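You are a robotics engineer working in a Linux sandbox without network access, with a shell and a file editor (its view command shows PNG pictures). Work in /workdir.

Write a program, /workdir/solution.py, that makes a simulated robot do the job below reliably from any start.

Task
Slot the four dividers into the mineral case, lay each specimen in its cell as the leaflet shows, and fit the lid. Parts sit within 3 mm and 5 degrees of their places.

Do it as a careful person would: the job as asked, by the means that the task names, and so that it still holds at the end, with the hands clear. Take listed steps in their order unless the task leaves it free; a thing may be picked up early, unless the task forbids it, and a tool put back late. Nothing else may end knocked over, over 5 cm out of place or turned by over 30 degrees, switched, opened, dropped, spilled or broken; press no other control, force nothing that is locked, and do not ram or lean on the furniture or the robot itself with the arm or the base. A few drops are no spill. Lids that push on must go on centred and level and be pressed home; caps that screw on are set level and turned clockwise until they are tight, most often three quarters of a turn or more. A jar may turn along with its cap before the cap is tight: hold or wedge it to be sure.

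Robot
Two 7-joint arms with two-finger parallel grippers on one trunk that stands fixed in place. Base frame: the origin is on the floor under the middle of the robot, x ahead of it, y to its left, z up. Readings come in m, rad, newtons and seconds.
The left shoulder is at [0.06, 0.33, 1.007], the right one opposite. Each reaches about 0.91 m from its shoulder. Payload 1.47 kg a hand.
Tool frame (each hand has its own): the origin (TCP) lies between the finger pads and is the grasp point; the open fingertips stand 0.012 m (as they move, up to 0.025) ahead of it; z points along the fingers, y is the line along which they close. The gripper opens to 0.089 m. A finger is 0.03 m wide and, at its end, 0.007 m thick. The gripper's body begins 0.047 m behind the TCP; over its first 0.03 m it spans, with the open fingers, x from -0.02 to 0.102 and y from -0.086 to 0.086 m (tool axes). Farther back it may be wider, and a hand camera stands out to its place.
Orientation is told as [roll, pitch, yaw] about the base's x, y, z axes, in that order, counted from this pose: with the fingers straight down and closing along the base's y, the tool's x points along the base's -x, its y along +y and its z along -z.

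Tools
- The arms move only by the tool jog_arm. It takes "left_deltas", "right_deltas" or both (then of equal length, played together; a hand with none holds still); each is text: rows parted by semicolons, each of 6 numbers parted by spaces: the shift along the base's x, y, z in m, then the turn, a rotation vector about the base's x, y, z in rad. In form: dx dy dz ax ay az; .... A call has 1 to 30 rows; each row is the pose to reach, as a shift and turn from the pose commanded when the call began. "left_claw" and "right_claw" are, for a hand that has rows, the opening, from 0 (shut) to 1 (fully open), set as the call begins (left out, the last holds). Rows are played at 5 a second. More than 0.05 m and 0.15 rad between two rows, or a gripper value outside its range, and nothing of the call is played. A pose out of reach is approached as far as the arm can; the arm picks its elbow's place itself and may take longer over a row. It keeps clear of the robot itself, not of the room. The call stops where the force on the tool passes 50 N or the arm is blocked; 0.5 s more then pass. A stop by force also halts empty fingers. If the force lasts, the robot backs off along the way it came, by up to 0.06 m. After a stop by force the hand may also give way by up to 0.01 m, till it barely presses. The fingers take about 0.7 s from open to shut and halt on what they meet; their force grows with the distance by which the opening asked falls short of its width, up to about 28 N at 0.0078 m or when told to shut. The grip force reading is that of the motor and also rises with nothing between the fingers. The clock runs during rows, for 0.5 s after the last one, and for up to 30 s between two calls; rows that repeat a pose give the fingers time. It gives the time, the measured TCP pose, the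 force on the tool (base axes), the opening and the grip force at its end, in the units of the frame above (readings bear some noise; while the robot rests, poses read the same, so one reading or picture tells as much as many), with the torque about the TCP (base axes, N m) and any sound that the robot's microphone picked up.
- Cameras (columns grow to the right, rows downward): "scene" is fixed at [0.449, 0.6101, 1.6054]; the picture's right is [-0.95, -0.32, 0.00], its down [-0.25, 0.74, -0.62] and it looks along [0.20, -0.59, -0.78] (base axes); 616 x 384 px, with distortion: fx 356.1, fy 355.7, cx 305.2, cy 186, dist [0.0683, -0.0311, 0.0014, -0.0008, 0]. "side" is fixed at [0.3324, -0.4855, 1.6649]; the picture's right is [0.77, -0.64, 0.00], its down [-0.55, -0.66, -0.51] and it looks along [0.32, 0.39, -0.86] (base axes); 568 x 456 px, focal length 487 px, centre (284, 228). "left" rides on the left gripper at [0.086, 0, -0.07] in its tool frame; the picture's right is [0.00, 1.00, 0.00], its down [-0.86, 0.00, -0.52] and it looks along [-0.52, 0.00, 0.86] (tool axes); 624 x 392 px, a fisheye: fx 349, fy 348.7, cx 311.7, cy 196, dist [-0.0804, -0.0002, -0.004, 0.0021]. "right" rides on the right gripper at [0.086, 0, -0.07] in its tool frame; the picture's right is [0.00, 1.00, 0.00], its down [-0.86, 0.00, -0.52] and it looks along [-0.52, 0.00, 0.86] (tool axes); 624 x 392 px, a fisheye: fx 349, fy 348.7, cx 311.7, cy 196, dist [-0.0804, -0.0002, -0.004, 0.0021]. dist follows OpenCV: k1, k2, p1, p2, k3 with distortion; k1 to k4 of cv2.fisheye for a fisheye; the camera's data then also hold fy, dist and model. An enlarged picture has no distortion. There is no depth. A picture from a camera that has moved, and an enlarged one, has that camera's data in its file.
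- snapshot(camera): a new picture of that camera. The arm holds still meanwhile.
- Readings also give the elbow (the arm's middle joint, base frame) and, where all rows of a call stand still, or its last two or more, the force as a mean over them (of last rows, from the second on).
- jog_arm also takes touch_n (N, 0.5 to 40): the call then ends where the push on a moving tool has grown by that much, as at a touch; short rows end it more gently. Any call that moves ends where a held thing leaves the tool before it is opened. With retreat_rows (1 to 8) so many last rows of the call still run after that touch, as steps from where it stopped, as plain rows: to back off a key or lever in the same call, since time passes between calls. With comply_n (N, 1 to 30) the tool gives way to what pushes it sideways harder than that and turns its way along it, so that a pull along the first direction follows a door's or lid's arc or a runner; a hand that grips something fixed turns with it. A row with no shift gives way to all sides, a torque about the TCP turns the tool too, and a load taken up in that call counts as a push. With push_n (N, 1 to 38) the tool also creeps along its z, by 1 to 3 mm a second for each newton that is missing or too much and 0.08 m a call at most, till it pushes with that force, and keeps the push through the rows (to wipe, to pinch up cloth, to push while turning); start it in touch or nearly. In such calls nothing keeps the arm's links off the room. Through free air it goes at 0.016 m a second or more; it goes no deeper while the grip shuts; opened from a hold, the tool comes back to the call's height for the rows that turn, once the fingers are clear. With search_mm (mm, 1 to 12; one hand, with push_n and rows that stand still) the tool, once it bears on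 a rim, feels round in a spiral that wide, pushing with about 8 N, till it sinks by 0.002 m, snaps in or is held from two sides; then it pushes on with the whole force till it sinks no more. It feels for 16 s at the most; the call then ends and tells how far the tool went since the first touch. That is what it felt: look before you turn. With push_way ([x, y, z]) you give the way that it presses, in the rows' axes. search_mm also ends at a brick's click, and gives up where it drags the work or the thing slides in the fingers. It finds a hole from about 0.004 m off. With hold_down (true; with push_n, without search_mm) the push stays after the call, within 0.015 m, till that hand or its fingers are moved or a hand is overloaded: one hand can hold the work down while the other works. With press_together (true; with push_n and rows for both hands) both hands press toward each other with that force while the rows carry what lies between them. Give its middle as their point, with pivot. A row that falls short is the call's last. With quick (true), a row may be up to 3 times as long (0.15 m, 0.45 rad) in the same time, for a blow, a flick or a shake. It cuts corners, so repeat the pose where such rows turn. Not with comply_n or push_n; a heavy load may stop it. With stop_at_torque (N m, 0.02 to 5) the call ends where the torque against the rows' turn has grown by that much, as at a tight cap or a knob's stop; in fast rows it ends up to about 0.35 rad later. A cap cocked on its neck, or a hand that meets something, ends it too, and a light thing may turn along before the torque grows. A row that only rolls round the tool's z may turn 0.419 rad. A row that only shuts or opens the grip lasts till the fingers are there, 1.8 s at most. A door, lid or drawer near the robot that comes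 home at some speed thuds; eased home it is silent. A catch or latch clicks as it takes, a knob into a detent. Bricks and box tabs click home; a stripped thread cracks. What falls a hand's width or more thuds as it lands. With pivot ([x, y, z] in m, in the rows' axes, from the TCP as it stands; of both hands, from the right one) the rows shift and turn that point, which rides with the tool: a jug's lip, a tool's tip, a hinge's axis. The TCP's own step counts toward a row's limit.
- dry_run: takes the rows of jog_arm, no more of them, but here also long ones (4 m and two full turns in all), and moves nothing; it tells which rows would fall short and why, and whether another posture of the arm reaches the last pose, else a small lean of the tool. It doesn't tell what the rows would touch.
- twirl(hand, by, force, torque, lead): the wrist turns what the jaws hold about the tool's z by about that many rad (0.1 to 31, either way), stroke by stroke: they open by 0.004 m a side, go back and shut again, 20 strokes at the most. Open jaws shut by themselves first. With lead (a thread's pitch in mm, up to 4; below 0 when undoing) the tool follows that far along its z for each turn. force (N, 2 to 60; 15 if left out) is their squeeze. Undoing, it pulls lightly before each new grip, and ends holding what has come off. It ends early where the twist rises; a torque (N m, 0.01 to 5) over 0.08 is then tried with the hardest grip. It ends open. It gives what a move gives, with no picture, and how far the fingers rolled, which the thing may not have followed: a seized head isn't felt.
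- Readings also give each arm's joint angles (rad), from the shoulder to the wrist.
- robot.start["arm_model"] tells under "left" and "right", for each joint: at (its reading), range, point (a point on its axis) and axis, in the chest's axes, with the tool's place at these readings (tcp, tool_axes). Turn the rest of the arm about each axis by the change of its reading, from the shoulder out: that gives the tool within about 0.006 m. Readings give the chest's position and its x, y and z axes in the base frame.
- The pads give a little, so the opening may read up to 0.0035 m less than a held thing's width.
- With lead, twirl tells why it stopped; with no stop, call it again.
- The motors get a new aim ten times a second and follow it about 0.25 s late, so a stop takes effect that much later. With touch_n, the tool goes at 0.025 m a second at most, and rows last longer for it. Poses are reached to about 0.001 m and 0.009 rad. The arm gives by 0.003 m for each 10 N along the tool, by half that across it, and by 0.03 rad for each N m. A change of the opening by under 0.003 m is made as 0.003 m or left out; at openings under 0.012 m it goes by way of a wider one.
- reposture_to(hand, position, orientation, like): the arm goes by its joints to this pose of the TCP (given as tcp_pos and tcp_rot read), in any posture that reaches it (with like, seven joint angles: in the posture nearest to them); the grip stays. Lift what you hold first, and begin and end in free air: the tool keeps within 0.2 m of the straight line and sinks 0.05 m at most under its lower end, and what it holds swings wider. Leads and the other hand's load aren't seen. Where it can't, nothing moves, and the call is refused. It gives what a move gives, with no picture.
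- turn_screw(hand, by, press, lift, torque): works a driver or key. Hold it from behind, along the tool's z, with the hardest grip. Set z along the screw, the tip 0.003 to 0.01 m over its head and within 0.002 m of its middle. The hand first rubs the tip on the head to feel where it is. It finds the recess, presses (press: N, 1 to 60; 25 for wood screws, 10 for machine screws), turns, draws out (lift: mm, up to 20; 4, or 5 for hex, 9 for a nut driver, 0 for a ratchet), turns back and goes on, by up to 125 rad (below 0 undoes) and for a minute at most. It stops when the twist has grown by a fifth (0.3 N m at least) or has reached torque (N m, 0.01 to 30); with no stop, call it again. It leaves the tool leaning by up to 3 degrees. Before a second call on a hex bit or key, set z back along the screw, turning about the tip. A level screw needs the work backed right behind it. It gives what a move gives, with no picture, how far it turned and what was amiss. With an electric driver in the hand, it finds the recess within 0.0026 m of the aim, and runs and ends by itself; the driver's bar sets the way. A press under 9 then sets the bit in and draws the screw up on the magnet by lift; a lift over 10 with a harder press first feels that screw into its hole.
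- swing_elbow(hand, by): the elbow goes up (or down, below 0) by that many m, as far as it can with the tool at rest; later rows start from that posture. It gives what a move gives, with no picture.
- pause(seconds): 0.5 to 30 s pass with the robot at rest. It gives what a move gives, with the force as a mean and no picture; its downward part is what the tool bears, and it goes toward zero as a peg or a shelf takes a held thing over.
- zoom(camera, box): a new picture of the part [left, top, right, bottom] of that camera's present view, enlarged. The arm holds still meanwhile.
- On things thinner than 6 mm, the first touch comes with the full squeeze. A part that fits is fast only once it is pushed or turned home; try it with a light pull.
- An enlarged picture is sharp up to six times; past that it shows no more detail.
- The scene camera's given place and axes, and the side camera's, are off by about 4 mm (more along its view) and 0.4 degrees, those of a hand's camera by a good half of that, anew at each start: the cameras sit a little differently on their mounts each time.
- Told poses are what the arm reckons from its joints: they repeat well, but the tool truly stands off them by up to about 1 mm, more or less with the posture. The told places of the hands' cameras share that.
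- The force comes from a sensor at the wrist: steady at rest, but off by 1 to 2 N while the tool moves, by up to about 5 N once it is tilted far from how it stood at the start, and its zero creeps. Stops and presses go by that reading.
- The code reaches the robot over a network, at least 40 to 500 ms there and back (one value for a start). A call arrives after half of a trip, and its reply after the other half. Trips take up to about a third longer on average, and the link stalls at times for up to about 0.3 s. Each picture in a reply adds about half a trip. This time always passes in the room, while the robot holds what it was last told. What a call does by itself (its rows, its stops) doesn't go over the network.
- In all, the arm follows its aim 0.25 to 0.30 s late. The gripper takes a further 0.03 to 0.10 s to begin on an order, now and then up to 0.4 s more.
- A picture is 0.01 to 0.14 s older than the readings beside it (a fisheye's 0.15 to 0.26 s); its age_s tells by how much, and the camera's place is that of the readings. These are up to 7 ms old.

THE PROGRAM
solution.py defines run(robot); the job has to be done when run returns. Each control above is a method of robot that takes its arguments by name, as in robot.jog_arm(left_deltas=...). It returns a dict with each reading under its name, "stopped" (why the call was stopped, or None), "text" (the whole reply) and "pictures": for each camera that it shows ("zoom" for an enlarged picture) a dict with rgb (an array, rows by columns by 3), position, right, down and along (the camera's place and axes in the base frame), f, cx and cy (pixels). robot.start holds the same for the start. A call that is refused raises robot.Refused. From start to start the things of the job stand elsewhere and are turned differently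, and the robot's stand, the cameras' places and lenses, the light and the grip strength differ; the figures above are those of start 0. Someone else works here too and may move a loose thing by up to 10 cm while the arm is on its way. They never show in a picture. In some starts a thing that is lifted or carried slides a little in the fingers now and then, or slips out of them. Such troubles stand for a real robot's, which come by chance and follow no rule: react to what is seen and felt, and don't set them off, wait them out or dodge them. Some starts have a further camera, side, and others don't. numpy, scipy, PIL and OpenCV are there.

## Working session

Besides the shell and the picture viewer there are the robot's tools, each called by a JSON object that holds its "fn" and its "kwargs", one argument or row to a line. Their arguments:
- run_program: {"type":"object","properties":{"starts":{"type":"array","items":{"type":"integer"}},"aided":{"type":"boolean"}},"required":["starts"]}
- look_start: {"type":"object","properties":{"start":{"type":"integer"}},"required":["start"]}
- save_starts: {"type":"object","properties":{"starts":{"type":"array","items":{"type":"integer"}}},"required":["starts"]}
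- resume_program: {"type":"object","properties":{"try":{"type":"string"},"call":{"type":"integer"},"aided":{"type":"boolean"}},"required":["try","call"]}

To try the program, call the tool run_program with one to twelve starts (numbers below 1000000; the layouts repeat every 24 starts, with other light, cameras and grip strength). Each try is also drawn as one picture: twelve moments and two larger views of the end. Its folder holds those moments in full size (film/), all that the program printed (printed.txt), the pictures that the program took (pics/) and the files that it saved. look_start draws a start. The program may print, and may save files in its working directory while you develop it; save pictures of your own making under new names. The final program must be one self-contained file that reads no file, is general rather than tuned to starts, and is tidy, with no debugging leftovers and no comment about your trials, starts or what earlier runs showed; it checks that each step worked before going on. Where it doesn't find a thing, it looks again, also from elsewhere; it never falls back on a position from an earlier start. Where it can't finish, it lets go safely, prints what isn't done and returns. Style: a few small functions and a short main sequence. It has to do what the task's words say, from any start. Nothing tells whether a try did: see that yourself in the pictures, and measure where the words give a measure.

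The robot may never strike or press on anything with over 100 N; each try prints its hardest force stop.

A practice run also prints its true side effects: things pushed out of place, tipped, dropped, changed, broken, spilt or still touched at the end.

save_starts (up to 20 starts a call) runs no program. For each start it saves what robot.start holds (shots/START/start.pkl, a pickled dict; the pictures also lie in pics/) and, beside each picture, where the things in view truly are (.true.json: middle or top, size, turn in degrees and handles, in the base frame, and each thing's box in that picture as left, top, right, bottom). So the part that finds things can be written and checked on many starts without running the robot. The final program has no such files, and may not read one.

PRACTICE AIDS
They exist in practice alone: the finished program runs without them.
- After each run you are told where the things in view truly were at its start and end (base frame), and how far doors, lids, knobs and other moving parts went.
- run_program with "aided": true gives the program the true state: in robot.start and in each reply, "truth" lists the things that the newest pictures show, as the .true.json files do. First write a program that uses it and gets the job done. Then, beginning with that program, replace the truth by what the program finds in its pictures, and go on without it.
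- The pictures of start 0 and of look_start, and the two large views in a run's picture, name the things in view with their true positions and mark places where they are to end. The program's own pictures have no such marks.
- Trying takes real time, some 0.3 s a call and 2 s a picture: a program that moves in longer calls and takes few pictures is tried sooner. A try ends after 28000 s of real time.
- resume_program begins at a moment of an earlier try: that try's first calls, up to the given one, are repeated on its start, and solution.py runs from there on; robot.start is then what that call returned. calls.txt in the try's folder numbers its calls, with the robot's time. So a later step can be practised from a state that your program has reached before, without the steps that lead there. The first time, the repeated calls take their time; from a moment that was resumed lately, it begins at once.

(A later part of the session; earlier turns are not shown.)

```bash
cd /workdir; cat src/job.py
```

```text
# ---------------------------------------------------------------- the job

Move = namedtuple("Move", "cost arm goal take hold width opening")


def crowding(T, widths, spare, solids):
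    """The cost of tool poses at which the hand comes close to the solids, as it holds a part or is open by so much more."""
    shut = backed(T, tip(widths) - tip(widths + spare))
    gaps = np.minimum(clearance(hand(shut, widths), solids), clearance(hand(T, widths + spare), solids))
    return 0.3 * (np.maximum(0.003 - gaps, 0) / 0.001) ** 2 + HOPELESS * (gaps < -0.0013)


class Job:
    """The robot's two arms and what they know of the things on the table."""

    def __init__(self, robot):
        self.arms = [Arm(robot, "left"), Arm(robot, "right")]
        self.board, self.case, self.lid = Board(), Case(), Lid()
        self.dividers = [Divider("far long divider", 0.207, (0.03, 0), np.pi / 2),
                         Divider("near long divider", 0.207, (-0.03, 0), np.pi / 2),
                         Divider("left short divider", 0.183, (0, 0.034), 0),
                         Divider("right short divider", 0.183, (0, -0.034), 0)]
        self.specimens = [Specimen(name, self.case) for name in SPECIMENS]
        self.things = [self.case, self.lid, *self.dividers, *self.specimens]
        self.holders, self.done, self.sweeps, self.misses = [], set(), 0, 0
        self.anchor, self.case_known = np.eye(4), False  # the case's last sure pose, and whether that still holds

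    def other(self, arm):
        return self.arms[arm is self.arms[0]]

    def use(self, arm):
        """Get the other arm out of this one's way, unless it holds something."""
        if not self.other(arm).load:
            self.other(arm).park()
        return arm

    def busy(self, but=None):
        """The solids of an arm that holds something."""
        return [body for arm in self.arms if arm.load and arm is not but for body in arm.bodies()]

    def solids(self, but=None):
        return [body for thing in [self.board, *self.things] if thing is not but for body in thing.bodies()] + self.holders

    def upon(self, part, views, alone=False):
        """The views without what hides a part, or without all other things; nothing lies over the lid."""
        screens = [body for thing in self.things if part not in (thing, self.lid) for body in thing.screens()]
        return [view.past(screens, None if alone else np.vstack(part.bodies())) for view in views]

    def inside(self, T):
        return T is not None and (abs(inv(self.anchor) @ T)[:3, 3] < (0.1, 0.11, 0.07)).all()

    # finding things

    def sweep(self):
        """Look down on the whole table, from other places each time."""
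        views, shift = [], (0, 0.06, -0.06)[self.sweeps % 3]
        self.sweeps += 1
        for arm in sorted(self.arms, key=lambda arm: arm.parked):
            for y in (0.46, 0.26, 0.07)[::1 if arm.parked else -1]:
                point = np.array([0.645 + shift, (y + shift / 2) * arm.sign, BOARD])
                T = tool_pose(point, -8 * shift * arm.sign, (0.42 + 2 * max(shift, 0), 0))
                self.use(arm).travel(arm.facing(T, point, 0.36), width=OPEN)
                views.append(arm.look(point, 1.0))
        return views

    def spot(self, part, chart, near=None, wrong=()):
        """Give a part the pose at which the chart shows it best, rather near its last one and not under other things."""
        twins = [body for thing in self.dividers if thing is not part and part in self.dividers for body in thing.bodies()]
        others = [body for thing in self.things if thing is not part for body in thing.bodies()]
        chance = chart.under([put(self.board.pose, self.board.area)]) * (1 - 0.6 * chart.under(others))
        if near is not None:
            chance /= 1 + (norm(chart.cells - near[:3, 3], axis=2) / 0.3) ** 2
        part.pose = chart.find(part, chance * (1 - chart.under([*twins, *wrong])))

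    def survey(self):
        """Find roughly where everything lies."""
        views = self.sweep()
        chart = Chart(views)
        self.board.pose = chart.find(self.board, 1)
        self.board.pose, _ = self.board.measure(self.upon(self.board, views))
        for thing in self.things:
            self.spot(thing, chart)
        self.holders = [block for divider in self.dividers if divider.pose is not None for block in divider.holders()]

    def nearest(self, part):
        """The arm that is to look at a part; for the case, either will do."""
        return min(self.arms, key=lambda arm: norm(part.pose[:3, 3] - arm.shoulder) + 0.15 * self.inside(part.pose) * arm.parked)

    def views(self, part, arm, count=3):
        """Look at a part from all round."""
        point, views = part.pose[:3, 3], []
        sides = np.arctan2(part.pose[1, 0], part.pose[0, 0]) + np.pi * (0.5 + (2 * np.arange(count) + self.misses) / count)
        poses = [arm.vantage(point, part.distance, side, part.zenith, self.solids()) for side in sides]
        poses.sort(key=lambda T: wrap(attitude(T)[0] - arm.bearing(point)), reverse=arm.sign * arm.joints[6] > 0)
        for T in poses:
            self.use(arm).travel(T, width=OPEN)
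            views.append(arm.look(point, part.span))
        return views

    def measure(self, part):
        """Measure a part near where it was last seen, and the case if it lies in it; tells whether it is there."""
        if part.pose is None:
            return False
        arm = self.nearest(part)
        views = self.views(part, arm)
        if part is not self.case and self.inside(part.pose):
            self.follow_case(arm)
        last, (part.pose, _) = part.pose, part.measure(self.upon(part, views, part in self.dividers))
        part.pose, support = part.measure(self.upon(part, views), [part.pose])
        if support < part.proof:
            part.pose, self.misses = last, self.misses + 1
        elif part is self.case:
            self.settle(part.pose)
        return support >= part.proof

    def settle(self, T):
        """Note a new pose of the case; what lies in it goes along."""
        T = pose([*T[:2, 3], BOARD], yaw_of(T) * UP)
        for thing in self.things:
            if self.inside(thing.pose):
                thing.pose = T @ inv(self.anchor) @ thing.pose
        self.case.pose, self.anchor, self.case_known = T, T, True

    def follow_case(self, arm):
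        """Bring the case's pose up to date from where an arm stands; gives the views."""
        views = [arm.look(), arm.look(self.case.pose[:3, 3], 0.34)]
        T, support = self.case.refine(self.upon(self.case, views), (0.003, 0.003, 0.0003, 0.001, 0.001, 0.01))
        self.case_known = support > 0.4
        if self.case_known:
            self.settle(T)
        return views

    def locate(self, part):
        """Measure a part, and search the table for it if it is not where it was."""
        for _ in range(4):
            if self.measure(part):
                return True
            if part is not self.case and not self.case_known and self.locate(self.case):
                continue
            last, chart, wrong = part.pose, Chart(self.sweep()), []
            for near in (last, None):
                self.spot(part, chart, near, wrong)
                if self.measure(part):
                    return True
                wrong += part.bodies()
            part.pose = last
        return False

    def calibrate(self, arm):
        """Find how the camera truly sits on the hand, from views of the case that have to agree."""
        if self.case.pose is None:
            return False
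        fits = [(view.camera, *self.case.measure([view])) for view in self.upon(self.case, self.views(self.case, arm, 5))]
        fits = [(camera, T) for camera, T, support in fits if support > 0.7]
        if len(fits) < 4:
            return False
        corners, start = box((0.15, 0.15, 0)), pose([*fits[0][1][:2, 3], BOARD], yaw_of(fits[0][1]) * UP)

        def misses(x):
            level = put(start @ pose([*x[6:8], 0], x[8] * UP), corners)
            seen = [put(camera @ pose(x[:3], x[3:6]) @ inv(camera) @ T, corners) - level for camera, T in fits]
            return np.r_[np.ravel(seen), 0.2 * x[:6]]
        x = least_squares(misses, np.zeros(9)).x
        if misses(x).std() < 0.001:
            arm.mount = arm.mount @ pose(x[:3], x[3:6])
            self.settle(start @ pose([*x[6:8], 0], x[8] * UP))
        return misses(x).std() < 0.001

    def prepare(self):
        """Get to know the table and both cameras; tells whether that worked."""
        self.survey()
        return all(self.calibrate(arm) or self.locate(self.case) and self.calibrate(arm)
                   for arm in sorted(self.arms, key=lambda arm: arm.parked))

    # choosing how to move a part

    def judge(self, part, start, goal, arm, kind, shares):
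        """The moves from one pose of a part to another that these shares stand for, with their costs."""
        grips, solids = kind(start, shares), self.solids(part)
        first, last, spare = start @ grips.take, goal @ grips.hold, 0.003 + 0.013 * shares[:, -1]
        room = np.min([arm.room(nudge(backed(T, back), rise * UP))
                       for T in (first, last) for back, rise in ((0, 0), (0, 0.06), (0.05, 0.04))], axis=0)
        costs = grips.cost + 60 * np.maximum(0.015 - room, 0) + 0.005 / spare + 0.2 * arm.parked
        costs += 0.1 * norm(turn_of(goal @ inv(start)))
        costs += sum(2 * (1 + T[:, 2, 2]) + 5 * T[:, 2, 1] ** 2 for T in (first, last)) + (room < 0.002) * 1e3 * (1 - room)
        able = costs < 1e3
        costs[able] += crowding(first[able], grips.width[able], spare[able], solids + self.busy())
        costs[able] += crowding(last[able], grips.width[able], part.release, solids)
        return Move(costs, arm, goal, grips.take, grips.hold, grips.width, grips.width + spare)

    def plan(self, part, start, goals, arms=None, kind=None):
        """The best way for one of the free arms to bring a part from a pose to one of the goals."""
        moves, kind = [], kind or part.grips
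        for arm, goal in product(arms or [arm for arm in self.arms if not arm.load], goals):
            best = search(lambda shares: self.judge(part, start, goal, arm, kind, shares).cost, 6)
            cost, _, _, *grip = self.judge(part, start, goal, arm, kind, best)
            moves.append(Move(cost[0], arm, goal, *(value[0] for value in grip)))
        return min(moves, key=lambda move: move.cost)

    def offer(self, part, start):
        """The best way to hold up a fallen divider by its edges, so that the other hand can take it by its faces."""
        point = (self.board.pose[0, 3] - 0.05, 0, 0.87)
        return min((self.plan(part, start, pose(point, (arm.sign * np.pi / 4, 0, 0)) @ pose(turn=(0 * UP, np.pi * UP)), [arm])
                    for arm in self.arms), key=lambda move: move.cost)

    def onward(self, part, start):
        """The best move from a pose toward a part's place."""
        if isinstance(part, Divider) and abs(start[2, 2]) < 0.55:
            return self.offer(part, start)
        return self.plan(part, start, self.case.pose @ part.places)

    def rests(self, part, turn, near):
        """A few free places on the board for a part that is turned so, near a point."""
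        spots, depth = put(self.board.pose, box((0.26, 0.7, 0), step=0.02)), put(turn, part.solids[0])[:, 2].min()
        spots = spots[np.argsort(norm(spots - near, axis=1))]
        free = clearance(spots[:, None] + part.footprint(turn, part.elbowroom), self.solids(part)) > 0.008
        return [nudge(turn, spot - depth * UP) for spot in spots[free][RANDOM.integers(4):36:12]]

    def route(self, part):
        """The next move for a part: toward its place, or else to a rest from where that is easier, or to any rest."""
        choice = direct = self.onward(part, part.pose)
        if direct.cost < part.easy or self.busy():
            return direct
        turned, up = pose(turn=turn_of(part.pose)), part.pose[2, :3]
        for stance, share in product(part.stances(up), (1, 0.5, 0)):
            turn = nudge(turned, turn=Rotation.align_vectors(UP, put(turned, stance))[0].as_rotvec())
            turn = nudge(turn, turn=share * min(wrap(yaw_of(self.case.pose @ part.places) - yaw_of(turn)), key=abs) * UP)
            for rest in self.rests(part, turn, (0.5, 0, 0)):
                move = self.plan(part, part.pose, [rest])
                if move.cost < min(direct.cost - 1, 20):
                    if up[2] + 0.1 < stance[2] < 1 or self.onward(part, rest).cost < min(direct.cost - 1.5, 20):
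                        return move
                    if direct.cost < 2 * part.easy:
                        return direct
                    if choice.cost > HOPELESS:
                        choice = move
        return choice

    def aim(self, arm, goal):
        """The tool pose that sets the held part on a goal, or a little beside it where that frees the fingers."""
        part, solids = arm.load, self.solids(arm.load)

        def poses(shares):
            offsets = (2 * shares - 1) * part.leeway
            return goal @ pose(offsets[:, :3], offsets[:, 3:]) @ inv(arm.grip)

        def cost(shares):
            T = poses(shares)
            return 12 * norm(shares - 0.5, axis=1) ** 2 + crowding(T, arm.width, part.release, solids) + HOPELESS * (arm.room(T) < -0.003)
        best = search(cost, 6, 200)
        return poses(best)[0] if cost(best)[0] < HOPELESS else None

    # moving a part

    def take(self, part, move):
        """Grip a part, on the table or in the other hand; tells whether it is held."""
        arm, giver = self.use(move.arm), self.other(move.arm)
        if not arm.travel(backed(part.pose @ move.take, 0.1 if giver.load else 0.05), width=move.opening):
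            return False
        if not giver.load:
            views = self.upon(part, [arm.look(part.pose[:3, 3], part.span)])
            T, support = part.refine(views, (0.002, 0.002, 0.0005, 0.005, 0.005, 0.02))
            if support < part.glimpse:
                return False
            part.pose = T
        goal = part.pose @ move.take
        arm.move(backed(goal, 0.04))
        if arm.feel(goal, 3.0, 0.003) < 0.003 or arm.feel(goal, 3.0) < 0.003:
            arm.open_to(0)
            if -0.002 < arm.width - move.width < 0.0015:
                slip = inv(arm.pose) @ goal
                arm.load, arm.grip = part, pose(slip[:3, 3] * (1, 0, 1), turn_of(slip) * (0, 1, 0)) @ inv(move.hold)
        if not arm.load:
            arm.let_go(move.opening - arm.width)
        if giver.load:
            giver.open_to(0)
        if giver.load and arm.load:
            giver.let_go(0.016, 0.1)
        return arm.load is not None

    def spotter(self, arm):
        """A view of a held divider from the other hand, set right by the case; its own hand sees only its edge."""
        eye, point = self.other(arm), arm.load.pose[:3, 3] - 0.02 * UP
        azimuth = -eye.sign * (0.4 + abs(arm.load.pose[0, 0]))
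        eye.travel(eye.vantage(point, 0.4, azimuth, 0.85, self.solids() + self.busy()), width=OPEN)
        view = eye.look(point, 0.3).past(arm.bodies()[:-1], point[None])
        T, support = self.case.refine(self.upon(self.case, [view]), (0.003, 0.003, 0.003, 0.002, 0.002, 0.004))
        if support > 0.5:
            view.camera = self.case.pose @ inv(T) @ view.camera
        return view

    def sight(self, arm):
        """Measure the case under a hand and how its part lies in the fingers; tells whether both were seen."""
        part, views = arm.load, self.follow_case(arm)
        if not self.case_known:
            return False
        if part is not self.lid:
            views = [self.spotter(arm) if isinstance(part, Divider) else arm.look(part.pose[:3, 3], 0.07)]
        slides = [pose(drop * UP, (0, tilt, 0)) for drop in (0, 0.003, 0.006) for tilt in sorted(0.03 * np.arange(-4, 5), key=abs)]
        T, support = part.best(self.upon(part, views), arm.pose @ np.array(slides) @ arm.grip, part.slide, part.marks)
        if support > part.glimpse:
            part.pose, arm.grip = T, inv(arm.pose) @ T
        return support > part.glimpse

    def lower(self, arm, end, seating):
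        """Lower the held part by touch and let it go. Where it catches, it is tried round where it has sunk deepest."""
        part, deepest, spread = arm.load, np.inf, 0
        for _ in range(10 if seating else 1):
            aside = nudge(end, put(pose(turn=RANDOM.uniform(0, 2 * np.pi) * UP), (0.0005 * np.sqrt(spread), 0, 0)))
            if not (arm.load and arm.move(arm.over(aside, RIM + 0.004))):
                return
            left, spread = arm.feel(nudge(aside, -0.003 * UP), 2.0) - 0.003, spread + 1
            if left < deepest:
                end, deepest, spread = nudge(end, (arm.pose - end)[:3, 3] * (1, 1, 0)), left - 0.0005, 1
            if arm.load and seating and left < part.lead:
                left = arm.feel(nudge(aside, -0.008 * UP), part.press, 0.001) - 0.008
            if left < (max(0.0025, part.lead / 3) if seating else 0.01) or not arm.load:
                arm.let_go(part.release)

    def lay(self, arm, goal):
        """Carry the held part to a goal and set it down there; tells whether it is out of the hand."""
        seating, place = self.inside(goal), inv(self.case.pose) @ goal
        for _ in range(3 if seating else 2):
            end = self.aim(arm, self.case.pose @ place) if arm.load else None
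            if end is None:
                break
            self.use(arm).move(arm.over(arm.aim), arm.over(end))
            if arm.load and seating:
                end = self.aim(arm, self.case.pose @ place) if self.sight(arm) else None
            if end is None:
                break
            self.lower(arm, end, seating)
        return not arm.load

    def put_down(self, arm, home=None):
        """Free a hand of its part: back where it lay, or on a free place, or else right where it is."""
        goals = [] if home is None or self.inside(home) or home[2, 3] > 0.85 else [home]
        if not any(self.lay(arm, goal) for goal in goals + self.rests(arm.load, pose(turn=turn_of(arm.load.pose)), arm.pose[:3, 3] - (0.1, 0, 0))):
            arm.feel(nudge(arm.aim, (BOARD - arm.aim[2, 3]) * UP), 2.0)
            arm.let_go(0.01)

    def carry(self, part, move):
        """Make a move; a part that is to change hands stays held. Where it can't be taken, its neighbours are measured."""
        arm, home = move.arm, part.pose
        if self.take(part, move):
            if move.goal[2, 3] > 0.85:
                arm.travel(move.goal @ inv(arm.grip))
            elif not self.lay(arm, move.goal):
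                self.put_down(arm, home)
        elif not self.busy():
            for other in self.specimens:
                if other is not part and other.pose is not None and apart(other.pose, home)[0] < 0.075:
                    self.measure(other)

    def tow(self, part):
        """Where a part can best be slid for more room and easier reach: its poses after a shift and after a turn."""
        slides, low = RANDOM.uniform(-1, 1, (2000, 3)) ** 3 * (0.12, 0.12, 0.7), part.bodies()[0][:, 2].min() + 0.003
        walls = [solid for solid in self.solids(part) if solid[:, 2].max() > low]
        ways = np.array([nudge(part.pose, min(stage, 1) * slides * (1, 1, 0), max(stage - 1, 0) * slides * UP)
                         for stage in np.linspace(0, 2, 21)])
        rubbing = np.array([-clearance(put(T, part.ridges)[:, :, None], walls, 0).sum(1) for T in ways])
        stops, grips = ways[10::10, rubbing.max(0) < 1.5 * rubbing[0] + 0.004], part.grips(part.pose, RANDOM.random((300, 6)))
        takes = stops[1, :, None] @ grips.take[np.argsort(grips.cost)[:100]]
        room = clearance(takes[..., None, :3, 3] * (1, 1, 0) + low * UP, walls, 0.035)
        reach = np.max([arm.room(takes) for arm in self.arms], axis=0).clip(max=0.03)
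        return stops[:, np.argmax((room + reach).max(1) - 0.03 * norm(stops[1, :, :2, 3] - (0.65, 0), axis=1))]

    def rake(self, part):
        """Press lightly on a part that can't be gripped where it lies, and draw it along."""
        stops = self.tow(part)
        move = min((self.plan(part, part.pose, stops[1:], kind=partial(presses, handle)) for handle in part.handles()),
                   key=lambda move: move.cost)
        arm, start = move.arm, part.pose @ move.take
        if move.cost < HOPELESS and self.use(arm).travel(nudge(start, 0.02 * UP), width=0):
            if any(arm.feel(nudge(start, -0.025 * UP), 2.5) < 0.03 for _ in range(4)):
                for step in stops @ inv([part.pose, stops[0]]):
                    arm.jog(blend(arm.aim, step @ arm.aim, np.linspace(0, 1, 30)), push_n=5, push_way=[0, 0, -1], touch_n=10)
            arm.move(nudge(arm.aim, 0.05 * UP), pace=0.2)
            part.pose = blend(part.pose, move.goal, 0.6)

    def in_place(self, part, share):
        """Whether a part is where it belongs, within this share of the tolerance; it can't lie too low."""
        for goal in self.case.pose @ part.places:
            off = inv(goal) @ part.pose
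            off[2, 3] = max(off[2, 3], 0)
            shift, corner = off[:3, 3] * part.play, (put(off, part.solids[0]) - part.solids[0]) * part.play
            if max(norm(shift) / 0.003, norm(turn_of(off)) / np.radians(5), norm(corner, axis=1).max() / 0.004) < share:
                return True
        return False

    def seat(self, part):
        """Note that a part is in its place. A divider's slots leave it no play, and a specimen covers its label."""
        self.done.add(part)
        if part in self.dividers:
            part.pose = min(self.case.pose @ part.places, key=lambda T: apart(T, part.pose)[1])
        if part in self.specimens:
            self.case.show(part.name, put(inv(self.case.pose), part.bodies()[0]))

    def install(self, part):
        """Bring a part to its place and see that it is there."""
        self.done.discard(part)
        for attempt in range(16):
            if not self.busy() and not (self.locate(part) and (self.case_known or self.locate(self.case))):
                return False
            if self.in_place(part, 0.85 if attempt < 6 else 1.0):
                self.seat(part)
                return True
            move = self.route(part)
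            if move.cost < (HOPELESS if attempt % 2 else 25):
                self.carry(part, move)
            elif self.busy():
                self.put_down(self.other(move.arm))
            else:
                self.rake(part)
        return False

    def finish(self):
        """Free both hands and take them away from the table."""
        for arm in self.arms:
            if arm.load:
                self.put_down(arm)
        for arm in self.arms:
            arm.park()


def run(robot):
    job = Job(robot)
    contents = job.dividers + job.specimens
    steps = contents + contents + [job.lid]  # the contents are looked over once more before the lid goes on
    try:
        if job.prepare():
            all(job.install(part) for part in steps)
    except robot.Refused as refusal:
        print("The robot refused a call:", refusal)
    job.finish()
    missing = [part.name for part in contents + [job.lid] if part not in job.done]
    print("Not in place: " + ", ".join(missing) if missing else "The case is fitted, filled and closed.")
```

```bash
cd /workdir; grep -nE "^(MEASURE|ROUTE|RAKE|TAKE|INSTALL|CARRY|SIGHT)" runs/032_start43/log.txt | cut -c1-200 | sed -n '100,170p'; ls runs/032_start43 | wc -l; cat runs/032_start43/printed.txt | tail -20
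```

```text
743:TAKE calcite True width 34.5 (34.6) (0s)
749:SIGHT calcite False [616.6 -64.8 813.2] yaw -0.3 tilt 0.2  (0s)
758:CARRY calcite off [  13.6 -194.1   -8.6] mm [  0.4   0.1 -17. ] deg (2s)
767:MEASURE calcite True [ 629.6 -259.8  759. ] yaw -16.2 tilt 0.5   (1s)
776:MEASURE case True [673.4   2.9 748. ] yaw 0.1 tilt 0.0   (1s)
777:ROUTE calcite right seat cost 2.7 w 31.7+10.0 take [ 0.45 -0.05 -0.11] hold [ 0.73 -0.01 -0.13] (7s)
785:TAKE calcite True width 31.5 (31.7) (0s)
793:SIGHT calcite True [616.5 -64.5 813.4] yaw -0.1 tilt 1.1  (1s)
800:CARRY calcite off [ 0.1  0.  -0.1] mm [-0.2 -0.3 -0.3] deg (4s)
812:MEASURE calcite True [617.3 -64.4 767. ] yaw -0.0 tilt 0.2  off [0.8 0.4 0. ] mm [ 0.2  0.  -0.1] deg (1s)
813:INSTALL calcite True call 553 t 1635 (28s)
825:MEASURE far long divider True [710.5   9.7 784.6] yaw -89.7 tilt 12.7  off [-6.6  6.9 16.1] mm [8.9 9.1 0.3] deg (2s)
826:ROUTE far long divider left seat cost 3.2 w 4.0+12.3 take [-1.59  0.15 -0.22] hold [-1.57  0.   -0.38] (12s)
837:TAKE far long divider True width 3.9 (4.0) (0s)
847:SIGHT far long divider True [704.1   4.8 814.3] yaw -89.8 tilt 0.4  (1s)
861:CARRY far long divider off [ 1.2 -0.4  0. ] mm [-0.4 -0.1  0.1] deg (4s)
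874:MEASURE far long divider True [702.5   2.6 768.1] yaw -89.7 tilt 0.2  off [ 0.7 -0.4 -0.4] mm [ 0.2 -0.1 -0. ] deg (2s)
875:INSTALL far long divider True call 596 t 1768 (21s)
887:MEASURE near long divider True [642.3  15.8 774.8] yaw -97.2 tilt 90.0  off [-12.6  -1.    6.3] mm [89.6  8.3 -5.9] deg (2s)
888:ROUTE near long divider left REST [0.636 0.    0.87 ] cost 5.8 w 24.0+14.2 take [-1.54 -0.    0.12] hold [ 0.01  0.04 -0.79] (6s)
896:TAKE near long divider True width 24.0 (24.0) (0s)
898:CARRY near long divider off [  3.2  -7.2 101.3] mm [35.3 35.1 84.5] deg (0s)
899:ROUTE near long divider right seat cost 5.1 w 4.0+16.0 take [-0.06  0.14  0.78] hold [ 1.58 -0.    0.13] (6s)
908:TAKE near long divider True width 3.9 (4.0) (0s)
919:SIGHT near long divider True [642.4   1.9 814.7] yaw 90.2 tilt 0.2  (1s)
961:SIGHT near long divider True [641.8   1.9 816.2] yaw 90.3 tilt 0.4  (1s)
1003:SIGHT near long divider True [642.5   3.3 816.1] yaw 89.8 tilt 0.5  (1s)
1046:CARRY near long divider off [-203.7   87.1   -8.6] mm [-0.   0.3  0. ] deg (16s)
1055:MEASURE near long divider True [ 556.6 -200.   760.5] yaw 90.2 tilt 0.2   (2s)
1056:ROUTE near long divider right seat cost 1.7 w 4.0+15.9 take [1.57 0.01 0.15] hold [ 1.57 -0.    0.15] (15s)
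1064:TAKE near long divider True width 3.9 (4.0) (0s)
1074:SIGHT near long divider True [642.3   3.9 814.1] yaw 90.3 tilt 0.2  (1s)
1116:SIGHT near long divider True [641.5   3.2 816.7] yaw 90.0 tilt 0.3  (1s)
1158:SIGHT near long divider True [642.4   4.2 816.2] yaw 90.1 tilt 0.5  (1s)
1199:CARRY near long divider off [-203.1   87.    -8.2] mm [-0.1  0.   0.1] deg (13s)
1208:MEASURE near long divider True [ 556.7 -200.4  760.3] yaw 90.2 tilt 0.1   (2s)
1209:ROUTE near long divider right seat cost 1.7 w 4.0+16.0 take [1.57 0.   0.12] hold [ 1.57 -0.    0.12] (15s)
1217:TAKE near long divider True width 3.9 (4.0) (0s)
1227:SIGHT near long divider True [642.4   3.3 815.3] yaw 90.0 tilt 0.3  (1s)
1269:SIGHT near long divider True [642.6   3.1 815.7] yaw 89.9 tilt 0.2  (1s)
1311:SIGHT near long divider True [642.1   4.  816.6] yaw 90.2 tilt 0.3  (1s)
1352:CARRY near long divider off [-203.7   87.2   -7.4] mm [-0.  -0.   0.1] deg (13s)
1353:INSTALL near long divider False call 919 t 2490 (91s)
321
Not in place: near long divider, lid
```

View /workdir/runs/032_start43/film.png

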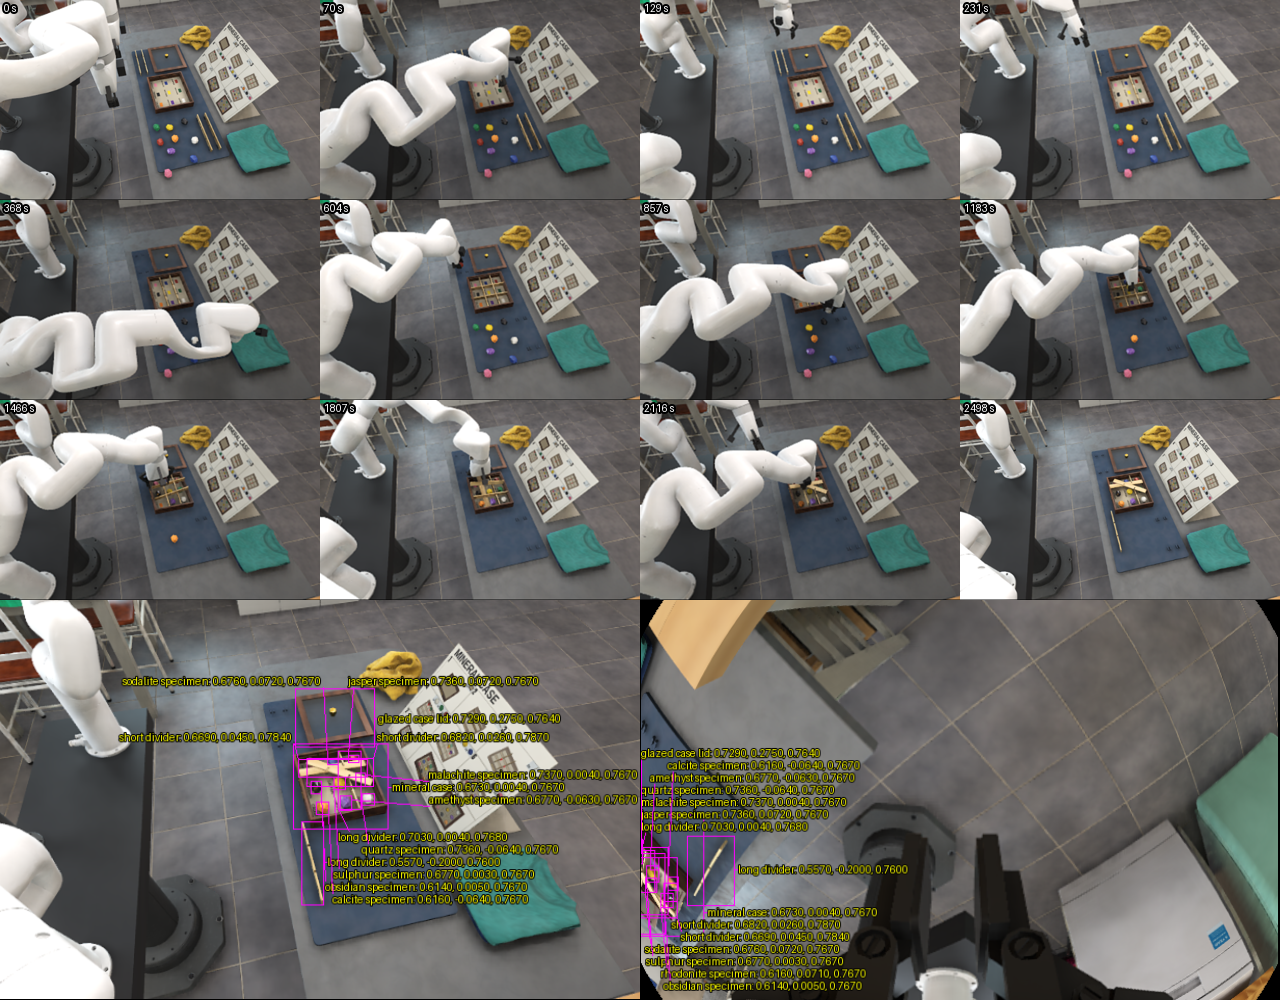

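```bash
cd /workdir; sed -n '735,890p' runs/032_start43/log.txt | cut -c1-170
```

```text
ROUTE calcite right seat cost 3.4 w 34.6+11.7 take [-0.85  0.02  0.07] hold [-0.56  0.    0.06] (8s)
   c505 t1514 r 17 [ 0.6269 -0.2632  0.8317] [-0.85  0.02  0.07] err [ 0.2  0.  -0.1] [-1. -1.  1.] F [-0.8, 0.2, 0.1] w 0.0459 0.0 q [-0.1  0.5  0.2  1.8 -0.   0.8  1. ]
   c506 look 181 take_calcite
  refine calcite [ 629.3 -260.   758.6] yaw -17.0 tilt 0.3 support 0.72 d [-0.5 -0.3 -0.5] [-0.  -0.  -0.2] (0s)
   c507 t1515 r 2 [ 0.6266 -0.2629  0.8212] [-0.85  0.02  0.06] err [-0.5  0.1  0.5] [ 0. -1.  5.] F [-0.7, 0.1, 0.1] w 0.0459 0.1 q [-0.1  0.5  0.2  1.8 -0.   0.8  1. ] 
   c508 t1519 r 15 [ 0.6276 -0.2603  0.7813] [-0.85  0.02  0.06] err [ 0.1 -0.  -0.6] [ 0. -1. -3.] F [-0.8, -0.1, 0.1] w 0.0459 0.1 q [-0.1  0.6  0.2  1.8 -0.1  0.7  1. 
  feel 3N left 0.6 (0s)
   c509 t1520 r 2 [ 0.6276 -0.2603  0.7811] [-0.86  0.02  0.06] err [0.1 0.1 0.6] [ 0. -1. -5.] F [-0.8, 0.0, 0.4] w 0.0345 27.4 q [-0.1  0.6  0.2  1.8 -0.1  0.7  1. ]   
TAKE calcite True width 34.5 (34.6) (0s)
  aim off [-0.1  0.   0. ] gap 0.3 (1s)
   c510 t1524 r 10 [ 0.6147 -0.0659  0.8366] [-0.56  0.    0.06] err [ 0.4  0.4 -0.3] [ 1.  0. -5.] F [-1.0, 0.0, -0.4] w 0.0345 28.1 q [ 0.2  0.6  0.3  1.6 -0.1  0.9  1.
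   c511 look 182 sight
   c512 look 183 sight
  refine case [673.    3.4 748.2] yaw 0.2 tilt 0.0 support 0.32 d [-0.3  0.6  0.2] [ 0.  -0.   0.2] (0s)
SIGHT calcite False [616.6 -64.8 813.2] yaw -0.3 tilt 0.2  (0s)
  aim off [-0.1  0.   0. ] gap 8.1 (0s)
   c513 t1527 r 9 [ 0.628  -0.2599  0.8366] [-0.85  0.02  0.06] err [-0.2  0.   0.3] [1. 3. 4.] F [-0.7, 0.0, -0.1] w 0.0345 27.4 q [-0.1  0.5  0.2  1.8 -0.   0.8  1. ]  
   c514 t1528 r 2 [ 0.628  -0.2599  0.8246] [-0.85  0.02  0.06] err [-0.1  0.8 -0.4] [2. 2. 6.] F [-0.3, -0.2, -0.4] w 0.0345 28.2 q [-0.1  0.5  0.2  1.8 -0.1  0.8  1. ] 
   c516 t1537 r 38 [ 0.628  -0.2599  0.7792] [-0.85  0.02  0.06] err [0.3 0.1 2.3] [ 3.  1. -3.] F [-0.4, -0.3, 0.0] w 0.0345 27.6 q [-0.1  0.6  0.2  1.8 -0.1  0.7  1. ] 
  feel 2N left 2.3 (0s)
   c517 t1538 r 2 [ 0.6281 -0.2599  0.7816] [-0.85  0.02  0.06] err [ 0.2  0.1 -0.2] [ 2.  1. -3.] F [-0.5, -0.3, 0.0] w 0.0369 0.1 q [-0.1  0.6  0.2  1.8 -0.1  0.7  1. ]
   c518 t1540 r 10 [ 0.627  -0.2631  0.8314] [-0.85  0.02  0.06] err [ 0.4  0.3 -0. ] [ 1.  1. -2.] F [-1.0, 0.1, 0.0] w 0.0369 0.1 q [-0.1  0.5  0.2  1.8 -0.   0.8  1. ]
PUTDOWN (1s)
CARRY calcite off [  13.6 -194.1   -8.6] mm [  0.4   0.1 -17. ] deg (2s)
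   c519 t1545 r 17 [ 0.6236 -0.2622  0.8512] [-1.72  0.06 -0.11] err [-0.   0.1 -0.5] [-0.  1. -2.] F [-1.0, 0.1, 0.1] w 0.0885 0.0 q [ 0.2  0.4 -0.   1.8 -0.2  0.9  2. ]
   c520 look 184 meas_calcite
   c521 t1551 r 24 [ 0.6335 -0.2429  0.8501] [-0.14  0.1  -0.19] err [-0.1  0.2 -0.2] [ 3. -3. -3.] F [-0.5, 0.3, -0.1] w 0.0885 0.1 q [ 0.   0.5  0.2  1.8 -0.4  0.9  0.6
   c522 look 185 meas_calcite
   c524 t1559 r 34 [ 0.6123 -0.2638  0.8505] [1.92 0.13 0.18] err [0.3 0.5 0.4] [-1. -3.  0.] F [-0.8, -0.2, -0.1] w 0.0885 0.1 q [-0.7  0.5  0.8  2.  -0.2  0.7 -1.7]   
   c525 look 186 meas_calcite
  fit calcite [ 629.6 -259.8  759. ] yaw -16.2 tilt 0.5 support 0.74 (0s)
  fit calcite [ 629.6 -259.8  759. ] yaw -16.2 tilt 0.5 support 0.75 (0s)
MEASURE calcite True [ 629.6 -259.8  759. ] yaw -16.2 tilt 0.5   (1s)
   c526 t1563 r 13 [0.6282 0.007  0.9012] [2.17 0.11 0.23] err [ 0.3 -0.4  0.2] [-4. -1. -0.] F [-1.1, 0.3, -0.4] w 0.0885 0.1 q [-0.1  0.7  0.7  1.5 -0.4  0.9 -1.5]   
   c527 look 187 meas_case
   c528 t1569 r 27 [0.6957 0.0178 0.9055] [0.47 0.14 0.05] err [0.5 0.1 0.1] [-2. -3. -0.] F [-0.8, -0.1, 0.0] w 0.0885 0.2 q [ 0.4  0.9  0.3  0.9 -0.3  1.2  0.1]   
   c529 look 188 meas_case
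   c530 t1575 r 29 [ 0.6681 -0.0325  0.9037] [-1.44  0.08 -0.09] err [ 0.1 -0.8 -0. ] [-3.  3.  1.] F [-0.5, 0.1, -0.1] w 0.0885 0.0 q [ 0.5  0.8 -0.   1.1 -0.1  1.2  2. 
   c531 look 189 meas_case
  best case [673.4   2.9 748. ] yaw 0.1 tilt 0.2 support 0.68 d [0.1 0.1 0. ] [-0.  -0.2  0.1] (0s)
  best case [673.4   2.9 748. ] yaw 0.1 tilt 0.2 support 0.68 d [-0.  0. -0.] [-0.  0.  0.] (0s)
MEASURE case True [673.4   2.9 748. ] yaw 0.1 tilt 0.0   (1s)
ROUTE calcite right seat cost 2.7 w 31.7+10.0 take [ 0.45 -0.05 -0.11] hold [ 0.73 -0.01 -0.13] (7s)
   c532 t1590 r 30 [ 0.6301 -0.2523  0.8286] [ 0.45 -0.05 -0.11] err [ 0.5 -0.7 -0. ] [ 0.  0. -3.] F [-0.8, 0.0, 0.5] w 0.0417 0.1 q [-0.   0.6  0.2  1.7 -0.3  1.  -0.1]
   c533 look 190 take_calcite
  refine calcite [ 629.7 -259.5  758.6] yaw -16.5 tilt 0.6 support 0.83 d [ 0.1  0.2 -0.5] [ 0.1  0.1 -0.3] (0s)
   c534 t1591 r 2 [ 0.6298 -0.2533  0.8183] [ 0.44 -0.06 -0.11] err [-0.1  0.1  0.2] [-1. -2.  2.] F [-0.9, 0.0, 0.6] w 0.0417 0.0 q [-0.   0.6  0.2  1.7 -0.3  1.  -0.1] 
   c535 t1595 r 15 [ 0.6276 -0.2578  0.7786] [ 0.44 -0.06 -0.11] err [ 0.2 -0.5 -0.5] [-1. -2.  4.] F [-0.8, -0.3, 0.3] w 0.0417 0.2 q [-0.   0.6  0.2  1.7 -0.3  0.9 -0.1
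  feel 3N left 0.7 (0s)
   c536 t1596 r 2 [ 0.6276 -0.2579  0.7785] [ 0.44 -0.06 -0.11] err [ 0.2 -0.3 -0.2] [-1. -1.  3.] F [-0.7, -0.3, 0.2] w 0.0315 28.2 q [-0.   0.6  0.2  1.7 -0.3  0.9 -0.1
TAKE calcite True width 31.5 (31.7) (0s)
  aim off [-0.1  0.  -0. ] gap 0.8 (2s)
   c537 t1601 r 10 [ 0.6136 -0.064   0.8332] [ 0.73 -0.01 -0.13] err [-0.1  0.8 -0.2] [-2.  1.  1.] F [-0.6, 0.0, -0.5] w 0.0315 28.4 q [ 0.3  0.7  0.3  1.4 -0.3  1.1 -0.
   c538 look 191 sight
   c539 look 192 sight
  refine case [673.4   3.  748.1] yaw 0.2 tilt 0.0 support 0.75 d [0.  0.2 0.1] [-0.   0.   0.1] (0s)
   c540 look 193 sight
  best calcite [616.5 -64.5 813.4] yaw -0.1 tilt 1.1 support 0.83 d [ 0.1 -0.1  0.1] [-1.  -0.1 -0.2] (0s)
SIGHT calcite True [616.5 -64.5 813.4] yaw -0.1 tilt 1.1  (1s)
  aim off [-0.1 -0.1  0. ] gap 0.8 (2s)
   c541 t1604 r 2 [ 0.6138 -0.0641  0.8211] [ 0.73 -0.01 -0.11] err [-1.   0.1 -0.6] [ 1. -0. -4.] F [-0.6, -0.1, -0.1] w 0.0315 28.0 q [ 0.3  0.7  0.3  1.5 -0.3  1.1 -0.
   c542 t1611 r 32 [ 0.6138 -0.0641  0.7835] [ 0.73 -0.01 -0.11] err [0.2 0.1 2.9] [ 1. -0. -4.] F [-0.3, 0.1, 0.3] w 0.0315 28.0 q [ 0.3  0.8  0.3  1.5 -0.3  1.  -0.1] {
  feel 2N left 2.9 (0s)
   c543 t1612 r 2 [ 0.6138 -0.0641  0.7861] [ 0.73 -0.01 -0.11] err [0.2 0.1 0.3] [-2. -1. -3.] F [-0.3, -0.1, 0.1] w 0.0339 0.0 q [ 0.3  0.8  0.3  1.5 -0.3  1.  -0.1]   
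   c544 t1615 r 10 [ 0.6141 -0.0585  0.8358] [ 0.73 -0.   -0.11] err [0.5 0.5 0.5] [ 0. -2. -2.] F [-0.8, 0.0, 0.0] w 0.0339 0.0 q [ 0.3  0.7  0.3  1.4 -0.3  1.1 -0.1]   
CARRY calcite off [ 0.1  0.  -0.1] mm [-0.2 -0.3 -0.3] deg (4s)
   c545 t1622 r 26 [ 0.597  -0.0776  0.8594] [2.1  0.13 0.26] err [ 0.  -0.   0.1] [ 0.  2. -1.] F [-0.6, -0.3, 0.3] w 0.0888 0.1 q [-0.3  0.5  0.7  1.9 -0.2  0.6 -1.6]  
   c546 look 194 meas_calcite
   c547 t1628 r 26 [ 0.6205 -0.0625  0.8598] [0.54 0.08 0.05] err [-0.  -0.1  0.5] [0. 3. 6.] F [-1.0, 0.0, 0.2] w 0.0888 0.0 q [ 0.2  0.6  0.3  1.6 -0.2  0.9  0. ]   
   c548 look 195 meas_calcite
   c550 t1635 r 31 [ 0.6138 -0.0712  0.8635] [-1.49  0.05 -0.09] err [ 0.  -0.2  0. ] [2. 1. 2.] F [-0.5, 0.1, 0.0] w 0.0888 0.1 q [ 0.6  0.6 -0.1  1.6 -0.   1.   2. ]   
   c551 look 196 meas_calcite
   c552 look 197 meas_calcite
   c553 look 198 meas_calcite
  refine case [673.5   3.2 748.1] yaw 0.1 tilt 0.0 support 0.59 d [0.1 0.2 0.1] [ 0.  -0.  -0.1] (0s)
  fit calcite [617.3 -64.4 767. ] yaw -0.0 tilt 0.2 support 0.73 (0s)
  fit calcite [617.3 -64.4 767. ] yaw -0.0 tilt 0.2 support 0.73 (0s)
MEASURE calcite True [617.3 -64.4 767. ] yaw -0.0 tilt 0.2  off [0.8 0.4 0. ] mm [ 0.2  0.  -0.1] deg (1s)
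INSTALL calcite True call 553 t 1635 (28s)
   c554 t1640 r 18 [ 0.7241 -0.0631  0.9132] [-0.68  0.12  0.24] err [-0.6 -0.1 -0.2] [ 3.  2. -5.] F [-1.0, 0.1, 0.1] w 0.0888 0.0 q [0.3 0.8 0.1 1.1 0.1 1.  1. ]   
   c555 look 199 meas_farlongd
   c556 t1646 r 25 [0.6931 0.0502 0.9209] [ 0.67  0.32 -0.1 ] err [ 0.6 -0.7  0.2] [ 6. -3. -3.] F [-0.3, 0.2, 0.2] w 0.0888 0.2 q [ 0.5  0.9  0.1  0.9 -0.4  1.2  0.1]   
   c557 look 200 meas_farlongd
   c559 t1654 r 35 [ 0.6378 -0.0071  0.9137] [2.9  0.12 0.14] err [-0.3  0.1 -0.5] [-1.  5. -1.] F [-1.1, -0.4, -0.2] w 0.0888 0.0 q [-0.   0.7  0.7  1.4 -0.4  1.  -2.2] 
   c560 look 201 meas_farlongd
   c561 look 202 meas_farlongd
   c562 look 203 meas_farlongd
  refine case [673.6   3.1 748.3] yaw 0.1 tilt 0.0 support 0.62 d [ 0.1 -0.2  0.3] [-0. -0.  0.] (0s)
  best far long divider [710.5   9.7 784.7] yaw -89.7 tilt 12.8 support 0.83 d [ 6.8  6.6 16.2] [ 9.1 -9.   0.3] (0s)
  best far long divider [710.5   9.7 784.6] yaw -89.7 tilt 12.7 support 0.83 d [ 0.1  0.1 -0.1] [0.  0.1 0. ] (0s)
MEASURE far long divider True [710.5   9.7 784.6] yaw -89.7 tilt 12.7  off [-6.6  6.9 16.1] mm [8.9 9.1 0.3] deg (2s)
ROUTE far long divider left seat cost 3.2 w 4.0+12.3 take [-1.59  0.15 -0.22] hold [-1.57  0.   -0.38] (12s)
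   c564 t1679 r 50 [ 0.48 -0.71  1.03] [-0.7  0.   0. ] err [0.  0.3 0. ] [0. 0. 0.] F [-0.9, 0.1, -0.2] w 0.0888 0.2 q [-0.8  0.3  0.1  1.5 -0.   1.4 -0. ]   
   c566 t1688 l 36 [0.6983 0.037  0.8641] [-1.59  0.15 -0.22] err [ 0.6  0.5 -0.2] [-3.  2.  6.] F [-1.7, 0.0, 0.1] w 0.0165 0.1 q [ 0.   0.8  0.5  1.3 -0.3  0.9 -1.1]   
   c567 look 204 take_farlongd
  refine far long divider [710.4   9.4 784.5] yaw -89.5 tilt 12.6 support 0.92 d [-0.1 -0.4 -0.1] [-0.   0.1  0.1] (0s)
   c568 t1689 l 2 [0.6997 0.0344 0.8544] [-1.59  0.15 -0.22] err [0.3 0.7 0.4] [-2. -0.  4.] F [-1.6, 0.0, 0.4] w 0.0165 0.1 q [ 0.   0.8  0.5  1.3 -0.3  0.8 -1.1]   
   c569 t1692 l 15 [0.7056 0.0257 0.8158] [-1.59  0.15 -0.22] err [-3.3  4.6 18.3] [-0. -0. -5.] F [-1.7, -0.1, 0.4] w 0.0159 0.1 q [ 0.1  0.9  0.5  1.3 -0.3  0.8 -1.1] {
  feel 3N left 19.1 (0s)
   c570 t1696 l 17 [0.7056 0.0257 0.8158] [-1.59  0.15 -0.22] err [ 0.2  0.4 -0.9] [-0. -0. -5.] F [-1.3, 0.0, 0.1] w 0.0165 0.1 q [ 0.1  0.9  0.5  1.3 -0.3  0.8 -1.1] {'
  feel 3N left 1.1 (0s)
   c571 t1697 l 2 [0.7057 0.0258 0.8156] [-1.59  0.15 -0.22] err [ 0.1  0.3 -0.8] [-0. -0. -4.] F [-1.3, -0.2, 0.4] w 0.0039 25.3 q [ 0.1  0.9  0.5  1.3 -0.3  0.8 -1.1]  
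TAKE far long divider True width 3.9 (4.0) (0s)
  aim off [-0.  0.  0.] gap 0.6 (2s)
   c572 t1701 l 7 [0.7036 0.0244 0.8426] [-1.57  0.   -0.38] err [ 0.3 -0.3  0.2] [ 3. -5.  2.] F [-1.6, 0.1, 0.0] w 0.0039 25.7 q [ 0.   1.   0.6  1.1 -0.2  1.  -1.2]   
   c573 look 205 sight
   c574 look 206 sight
  refine case [673.3   3.3 748. ] yaw 0.2 tilt 0.0 support 0.70 d [-0.3  0.3  0. ] [-0.   0.   0.1] (0s)
   c576 t1714 r 56 [ 0.5263 -0.0998  1.0109] [2.91 0.23 0.52] err [-0.1  0.   0.3] [ 2. -4. -1.] F [-0.8, -0.1, -0.4] w 0.0888 0.2 q [-0.2 -0.1  0.5  2.2  0.7  0.8 -3. ] 
   c577 look 207 sight
  refine case [674.2   3.3 747.6] yaw 0.1 tilt 0.0 support 0.65 d [ 0.9 -0.1 -0.4] [ 0.  -0.  -0.1] (0s)
  best far long divider [704.1   4.8 814.3] yaw -89.8 tilt 0.4 support 0.93 d [ 0.4  1.6 -0.8] [-0.  -0.1 -0.1] (0s)
SIGHT far long divider True [704.1   4.8 814.3] yaw -89.8 tilt 0.4  (1s)
  aim off [0. 0. 0.] gap 0.7 (2s)
   c578 t1717 l 2 [0.7033 0.0234 0.831 ] [-1.57  0.   -0.38] err [-0.6 -0.2 -0.3] [ 4. -5.  0.] F [-1.5, -0.1, -0.2] w 0.0039 25.4 q [ 0.   1.   0.6  1.2 -0.2  1.  -1.2] 
   c579 t1720 l 32 [0.7033 0.0234 0.7935] [-1.57  0.   -0.38] err [-0.1 -0.4 22.5] [ 4. -4.  2.] F [-1.2, -0.4, 0.6] w 0.0039 25.5 q [ 0.   1.   0.6  1.2 -0.2  0.9 -1.2] 
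  feel 2N left 22.5 (0s)
   c580 t1722 l 30 [0.7033 0.0234 0.7885] [-1.57  0.   -0.38] err [-0.5 -0.6 25.9] [ 4. -4.  2.] F [-1.2, -0.7, 0.6] w 0.0039 26.1 q [ 0.   1.   0.6  1.2 -0.2  0.9 -1.2] 
  feel 6N left 25.9 (0s)
   c581 t1723 l 2 [0.703  0.0225 0.831 ] [-1.57  0.   -0.38] err [-0.3 -0.  -0.4] [-1.  6.  2.] F [-1.7, -0.1, -0.6] w 0.0039 25.5 q [ 0.   1.   0.6  1.1 -0.2  1.  -1.2] 
   c582 t1729 l 32 [0.703  0.0225 0.7935] [-1.57  0.   -0.38] err [-0.2  0.1 11.2] [-1.  6.  2.] F [-1.4, -0.1, 0.0] w 0.0039 25.2 q [ 0.   1.   0.6  1.2 -0.2  0.9 -1.2] 
  feel 2N left 11.2 (0s)
   c583 t1732 l 18 [0.703  0.0225 0.7885] [-1.57  0.   -0.38] err [-0.  -0.3  8. ] [-1.  6.  2.] F [-1.6, -1.0, 1.6] w 0.0039 25.6 q [ 0.   1.   0.6  1.2 -0.2  0.9 -1.2] 
  feel 6N left 8.0 (0s)
   c584 t1733 l 2 [0.703  0.0225 0.7968] [-1.57 -0.   -0.38] err [-0.2  0.9 -0.4] [-3. -4.  1.] F [-1.6, -0.4, 0.8] w 0.0159 0.2 q [ 0.   1.   0.6  1.2 -0.2  0.9 -1.2]   
   c585 t1736 l 10 [0.7029 0.0413 0.8431] [-1.57 -0.   -0.38] err [ 0.1 -0.2 -0. ] [-2. -5.  1.] F [-1.8, -0.3, 0.2] w 0.0159 0.1 q [-0.   1.   0.6  1.2 -0.1  1.  -1.2]  
CARRY far long divider off [ 1.2 -0.4  0. ] mm [-0.4 -0.1  0.1] deg (4s)
   c587 t1749 r 55 [ 0.48 -0.71  1.03] [-0.7  0.   0. ] err [ 0.1  0.2 -0.4] [-4.  3.  0.] F [-0.6, -0.1, -0.1] w 0.0888 0.0 q [-0.8  0.3  0.1  1.5 -0.   1.4 -0. ]   
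   c588 t1755 l 27 [0.638  0.0029 0.9151] [-3.07  0.11 -0.03] err [ 0.7 -0.4  0.1] [-2.  2. -2.] F [-1.5, -0.3, 0.0] w 0.0888 0.1 q [ 0.   0.8  0.7  1.3 -0.6  1.2 -2.3]  
   c589 look 208 meas_farlongd
   c591 t1763 l 34 [ 0.6966 -0.0392  0.9241] [-0.77  0.27  0.05] err [ 0.1 -0.1  0.1] [-4. -2. -1.] F [-1.3, 0.2, 0.1] w 0.0888 0.0 q [ 0.5  0.9  0.2  0.9 -0.4  1.2 -0. ]
   c592 look 209 meas_farlongd
   c593 t1768 l 24 [0.7182 0.0747 0.9107] [ 0.53  0.18 -0.32] err [ 0.3  0.1 -0.1] [ 1.  1. -3.] F [-1.5, -0.1, 0.2] w 0.0888 0.1 q [0.1 0.7 0.3 1.3 0.1 0.9 0.8]   
   c594 look 210 meas_farlongd
   c595 look 211 meas_farlongd
   c596 look 212 meas_farlongd
  refine case [672.9   3.2 747.8] yaw 0.3 tilt 0.0 support 0.58 d [-0.4 -0.1 -0.2] [-0.  -0.   0.1] (0s)
  best far long divider [702.5   2.2 768.1] yaw -89.7 tilt 0.2 support 0.84 d [ 0.  -0.  -0.4] [-0.  -0.5 -0.1] (0s)
  best far long divider [702.5   2.6 768.1] yaw -89.7 tilt 0.2 support 0.86 d [-0.   0.5 -0. ] [ 0.  -0.1  0. ] (0s)
MEASURE far long divider True [702.5   2.6 768.1] yaw -89.7 tilt 0.2  off [ 0.7 -0.4 -0.4] mm [ 0.2 -0.1 -0. ] deg (2s)
INSTALL far long divider True call 596 t 1768 (21s)
   c597 t1774 l 12 [0.6722 0.0611 0.915 ] [ 0.97 -0.01 -0.12] err [-0.1 -0.1 -0.1] [ 2. -3.  1.] F [-1.5, -0.1, 0.1] w 0.0888 0.1 q [0.3 0.7 0.1 1.2 0.  1.2 1.3]   
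   c598 look 213 meas_nearlong
   c599 t1780 l 29 [ 0.6551 -0.0428  0.9216] [-0.8   0.14  0.07] err [-0.4  0.5 -0.3] [-1.  1.  2.] F [-1.7, -0.3, 0.3] w 0.0888 0.2 q [ 0.5  0.9  0.3  0.9 -0.4  1.3 -0.1
   c600 look 214 meas_nearlong
   c602 t1788 l 34 [0.5786 0.0024 0.9154] [3.14 0.1  0.  ] err [ 0.1 -0.2 -0.3] [-3.  1.  2.] F [-1.6, -0.4, 0.4] w 0.0888 0.1 q [-0.   0.6  0.8  1.6 -0.5  1.1 -2.2]   
   c603 look 215 meas_nearlong
   c604 look 216 meas_nearlong
   c605 look 217 meas_nearlong
  refine case [673.4   3.3 748.1] yaw 0.3 tilt 0.0 support 0.66 d [0.5 0.1 0.1] [-0. -0. -0.] (0s)
  best near long divider [642.2  15.7 774.8] yaw -97.2 tilt 89.9 support 0.84 d [-1.1 12.5  6.3] [  8.7 -89.5  -5.9] (0s)
  best near long divider [642.3  15.8 774.8] yaw -97.2 tilt 90.0 support 0.83 d [ 0.1  0.1 -0.1] [ 0.  -0.1  0. ] (0s)
MEASURE near long divider True [642.3  15.8 774.8] yaw -97.2 tilt 90.0  off [-12.6  -1.    6.3] mm [89.6  8.3 -5.9] deg (2s)
ROUTE near long divider left REST [0.636 0.    0.87 ] cost 5.8 w 24.0+14.2 take [-1.54 -0.    0.12] hold [ 0.01  0.04 -0.79] (6s)
   c606 t1802 l 26 [0.6403 0.077  0.8546] [-1.54 -0.    0.12] err [ 0.4  0.3 -0. ] [-2.  0. -0.] F [-1.2, -0.2, 0.5] w 0.0381 0.0 q [ 0.2  0.8  0.4  1.3 -0.4  1.2 -0.9]  
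   c607 look 218 take_nearlong
```

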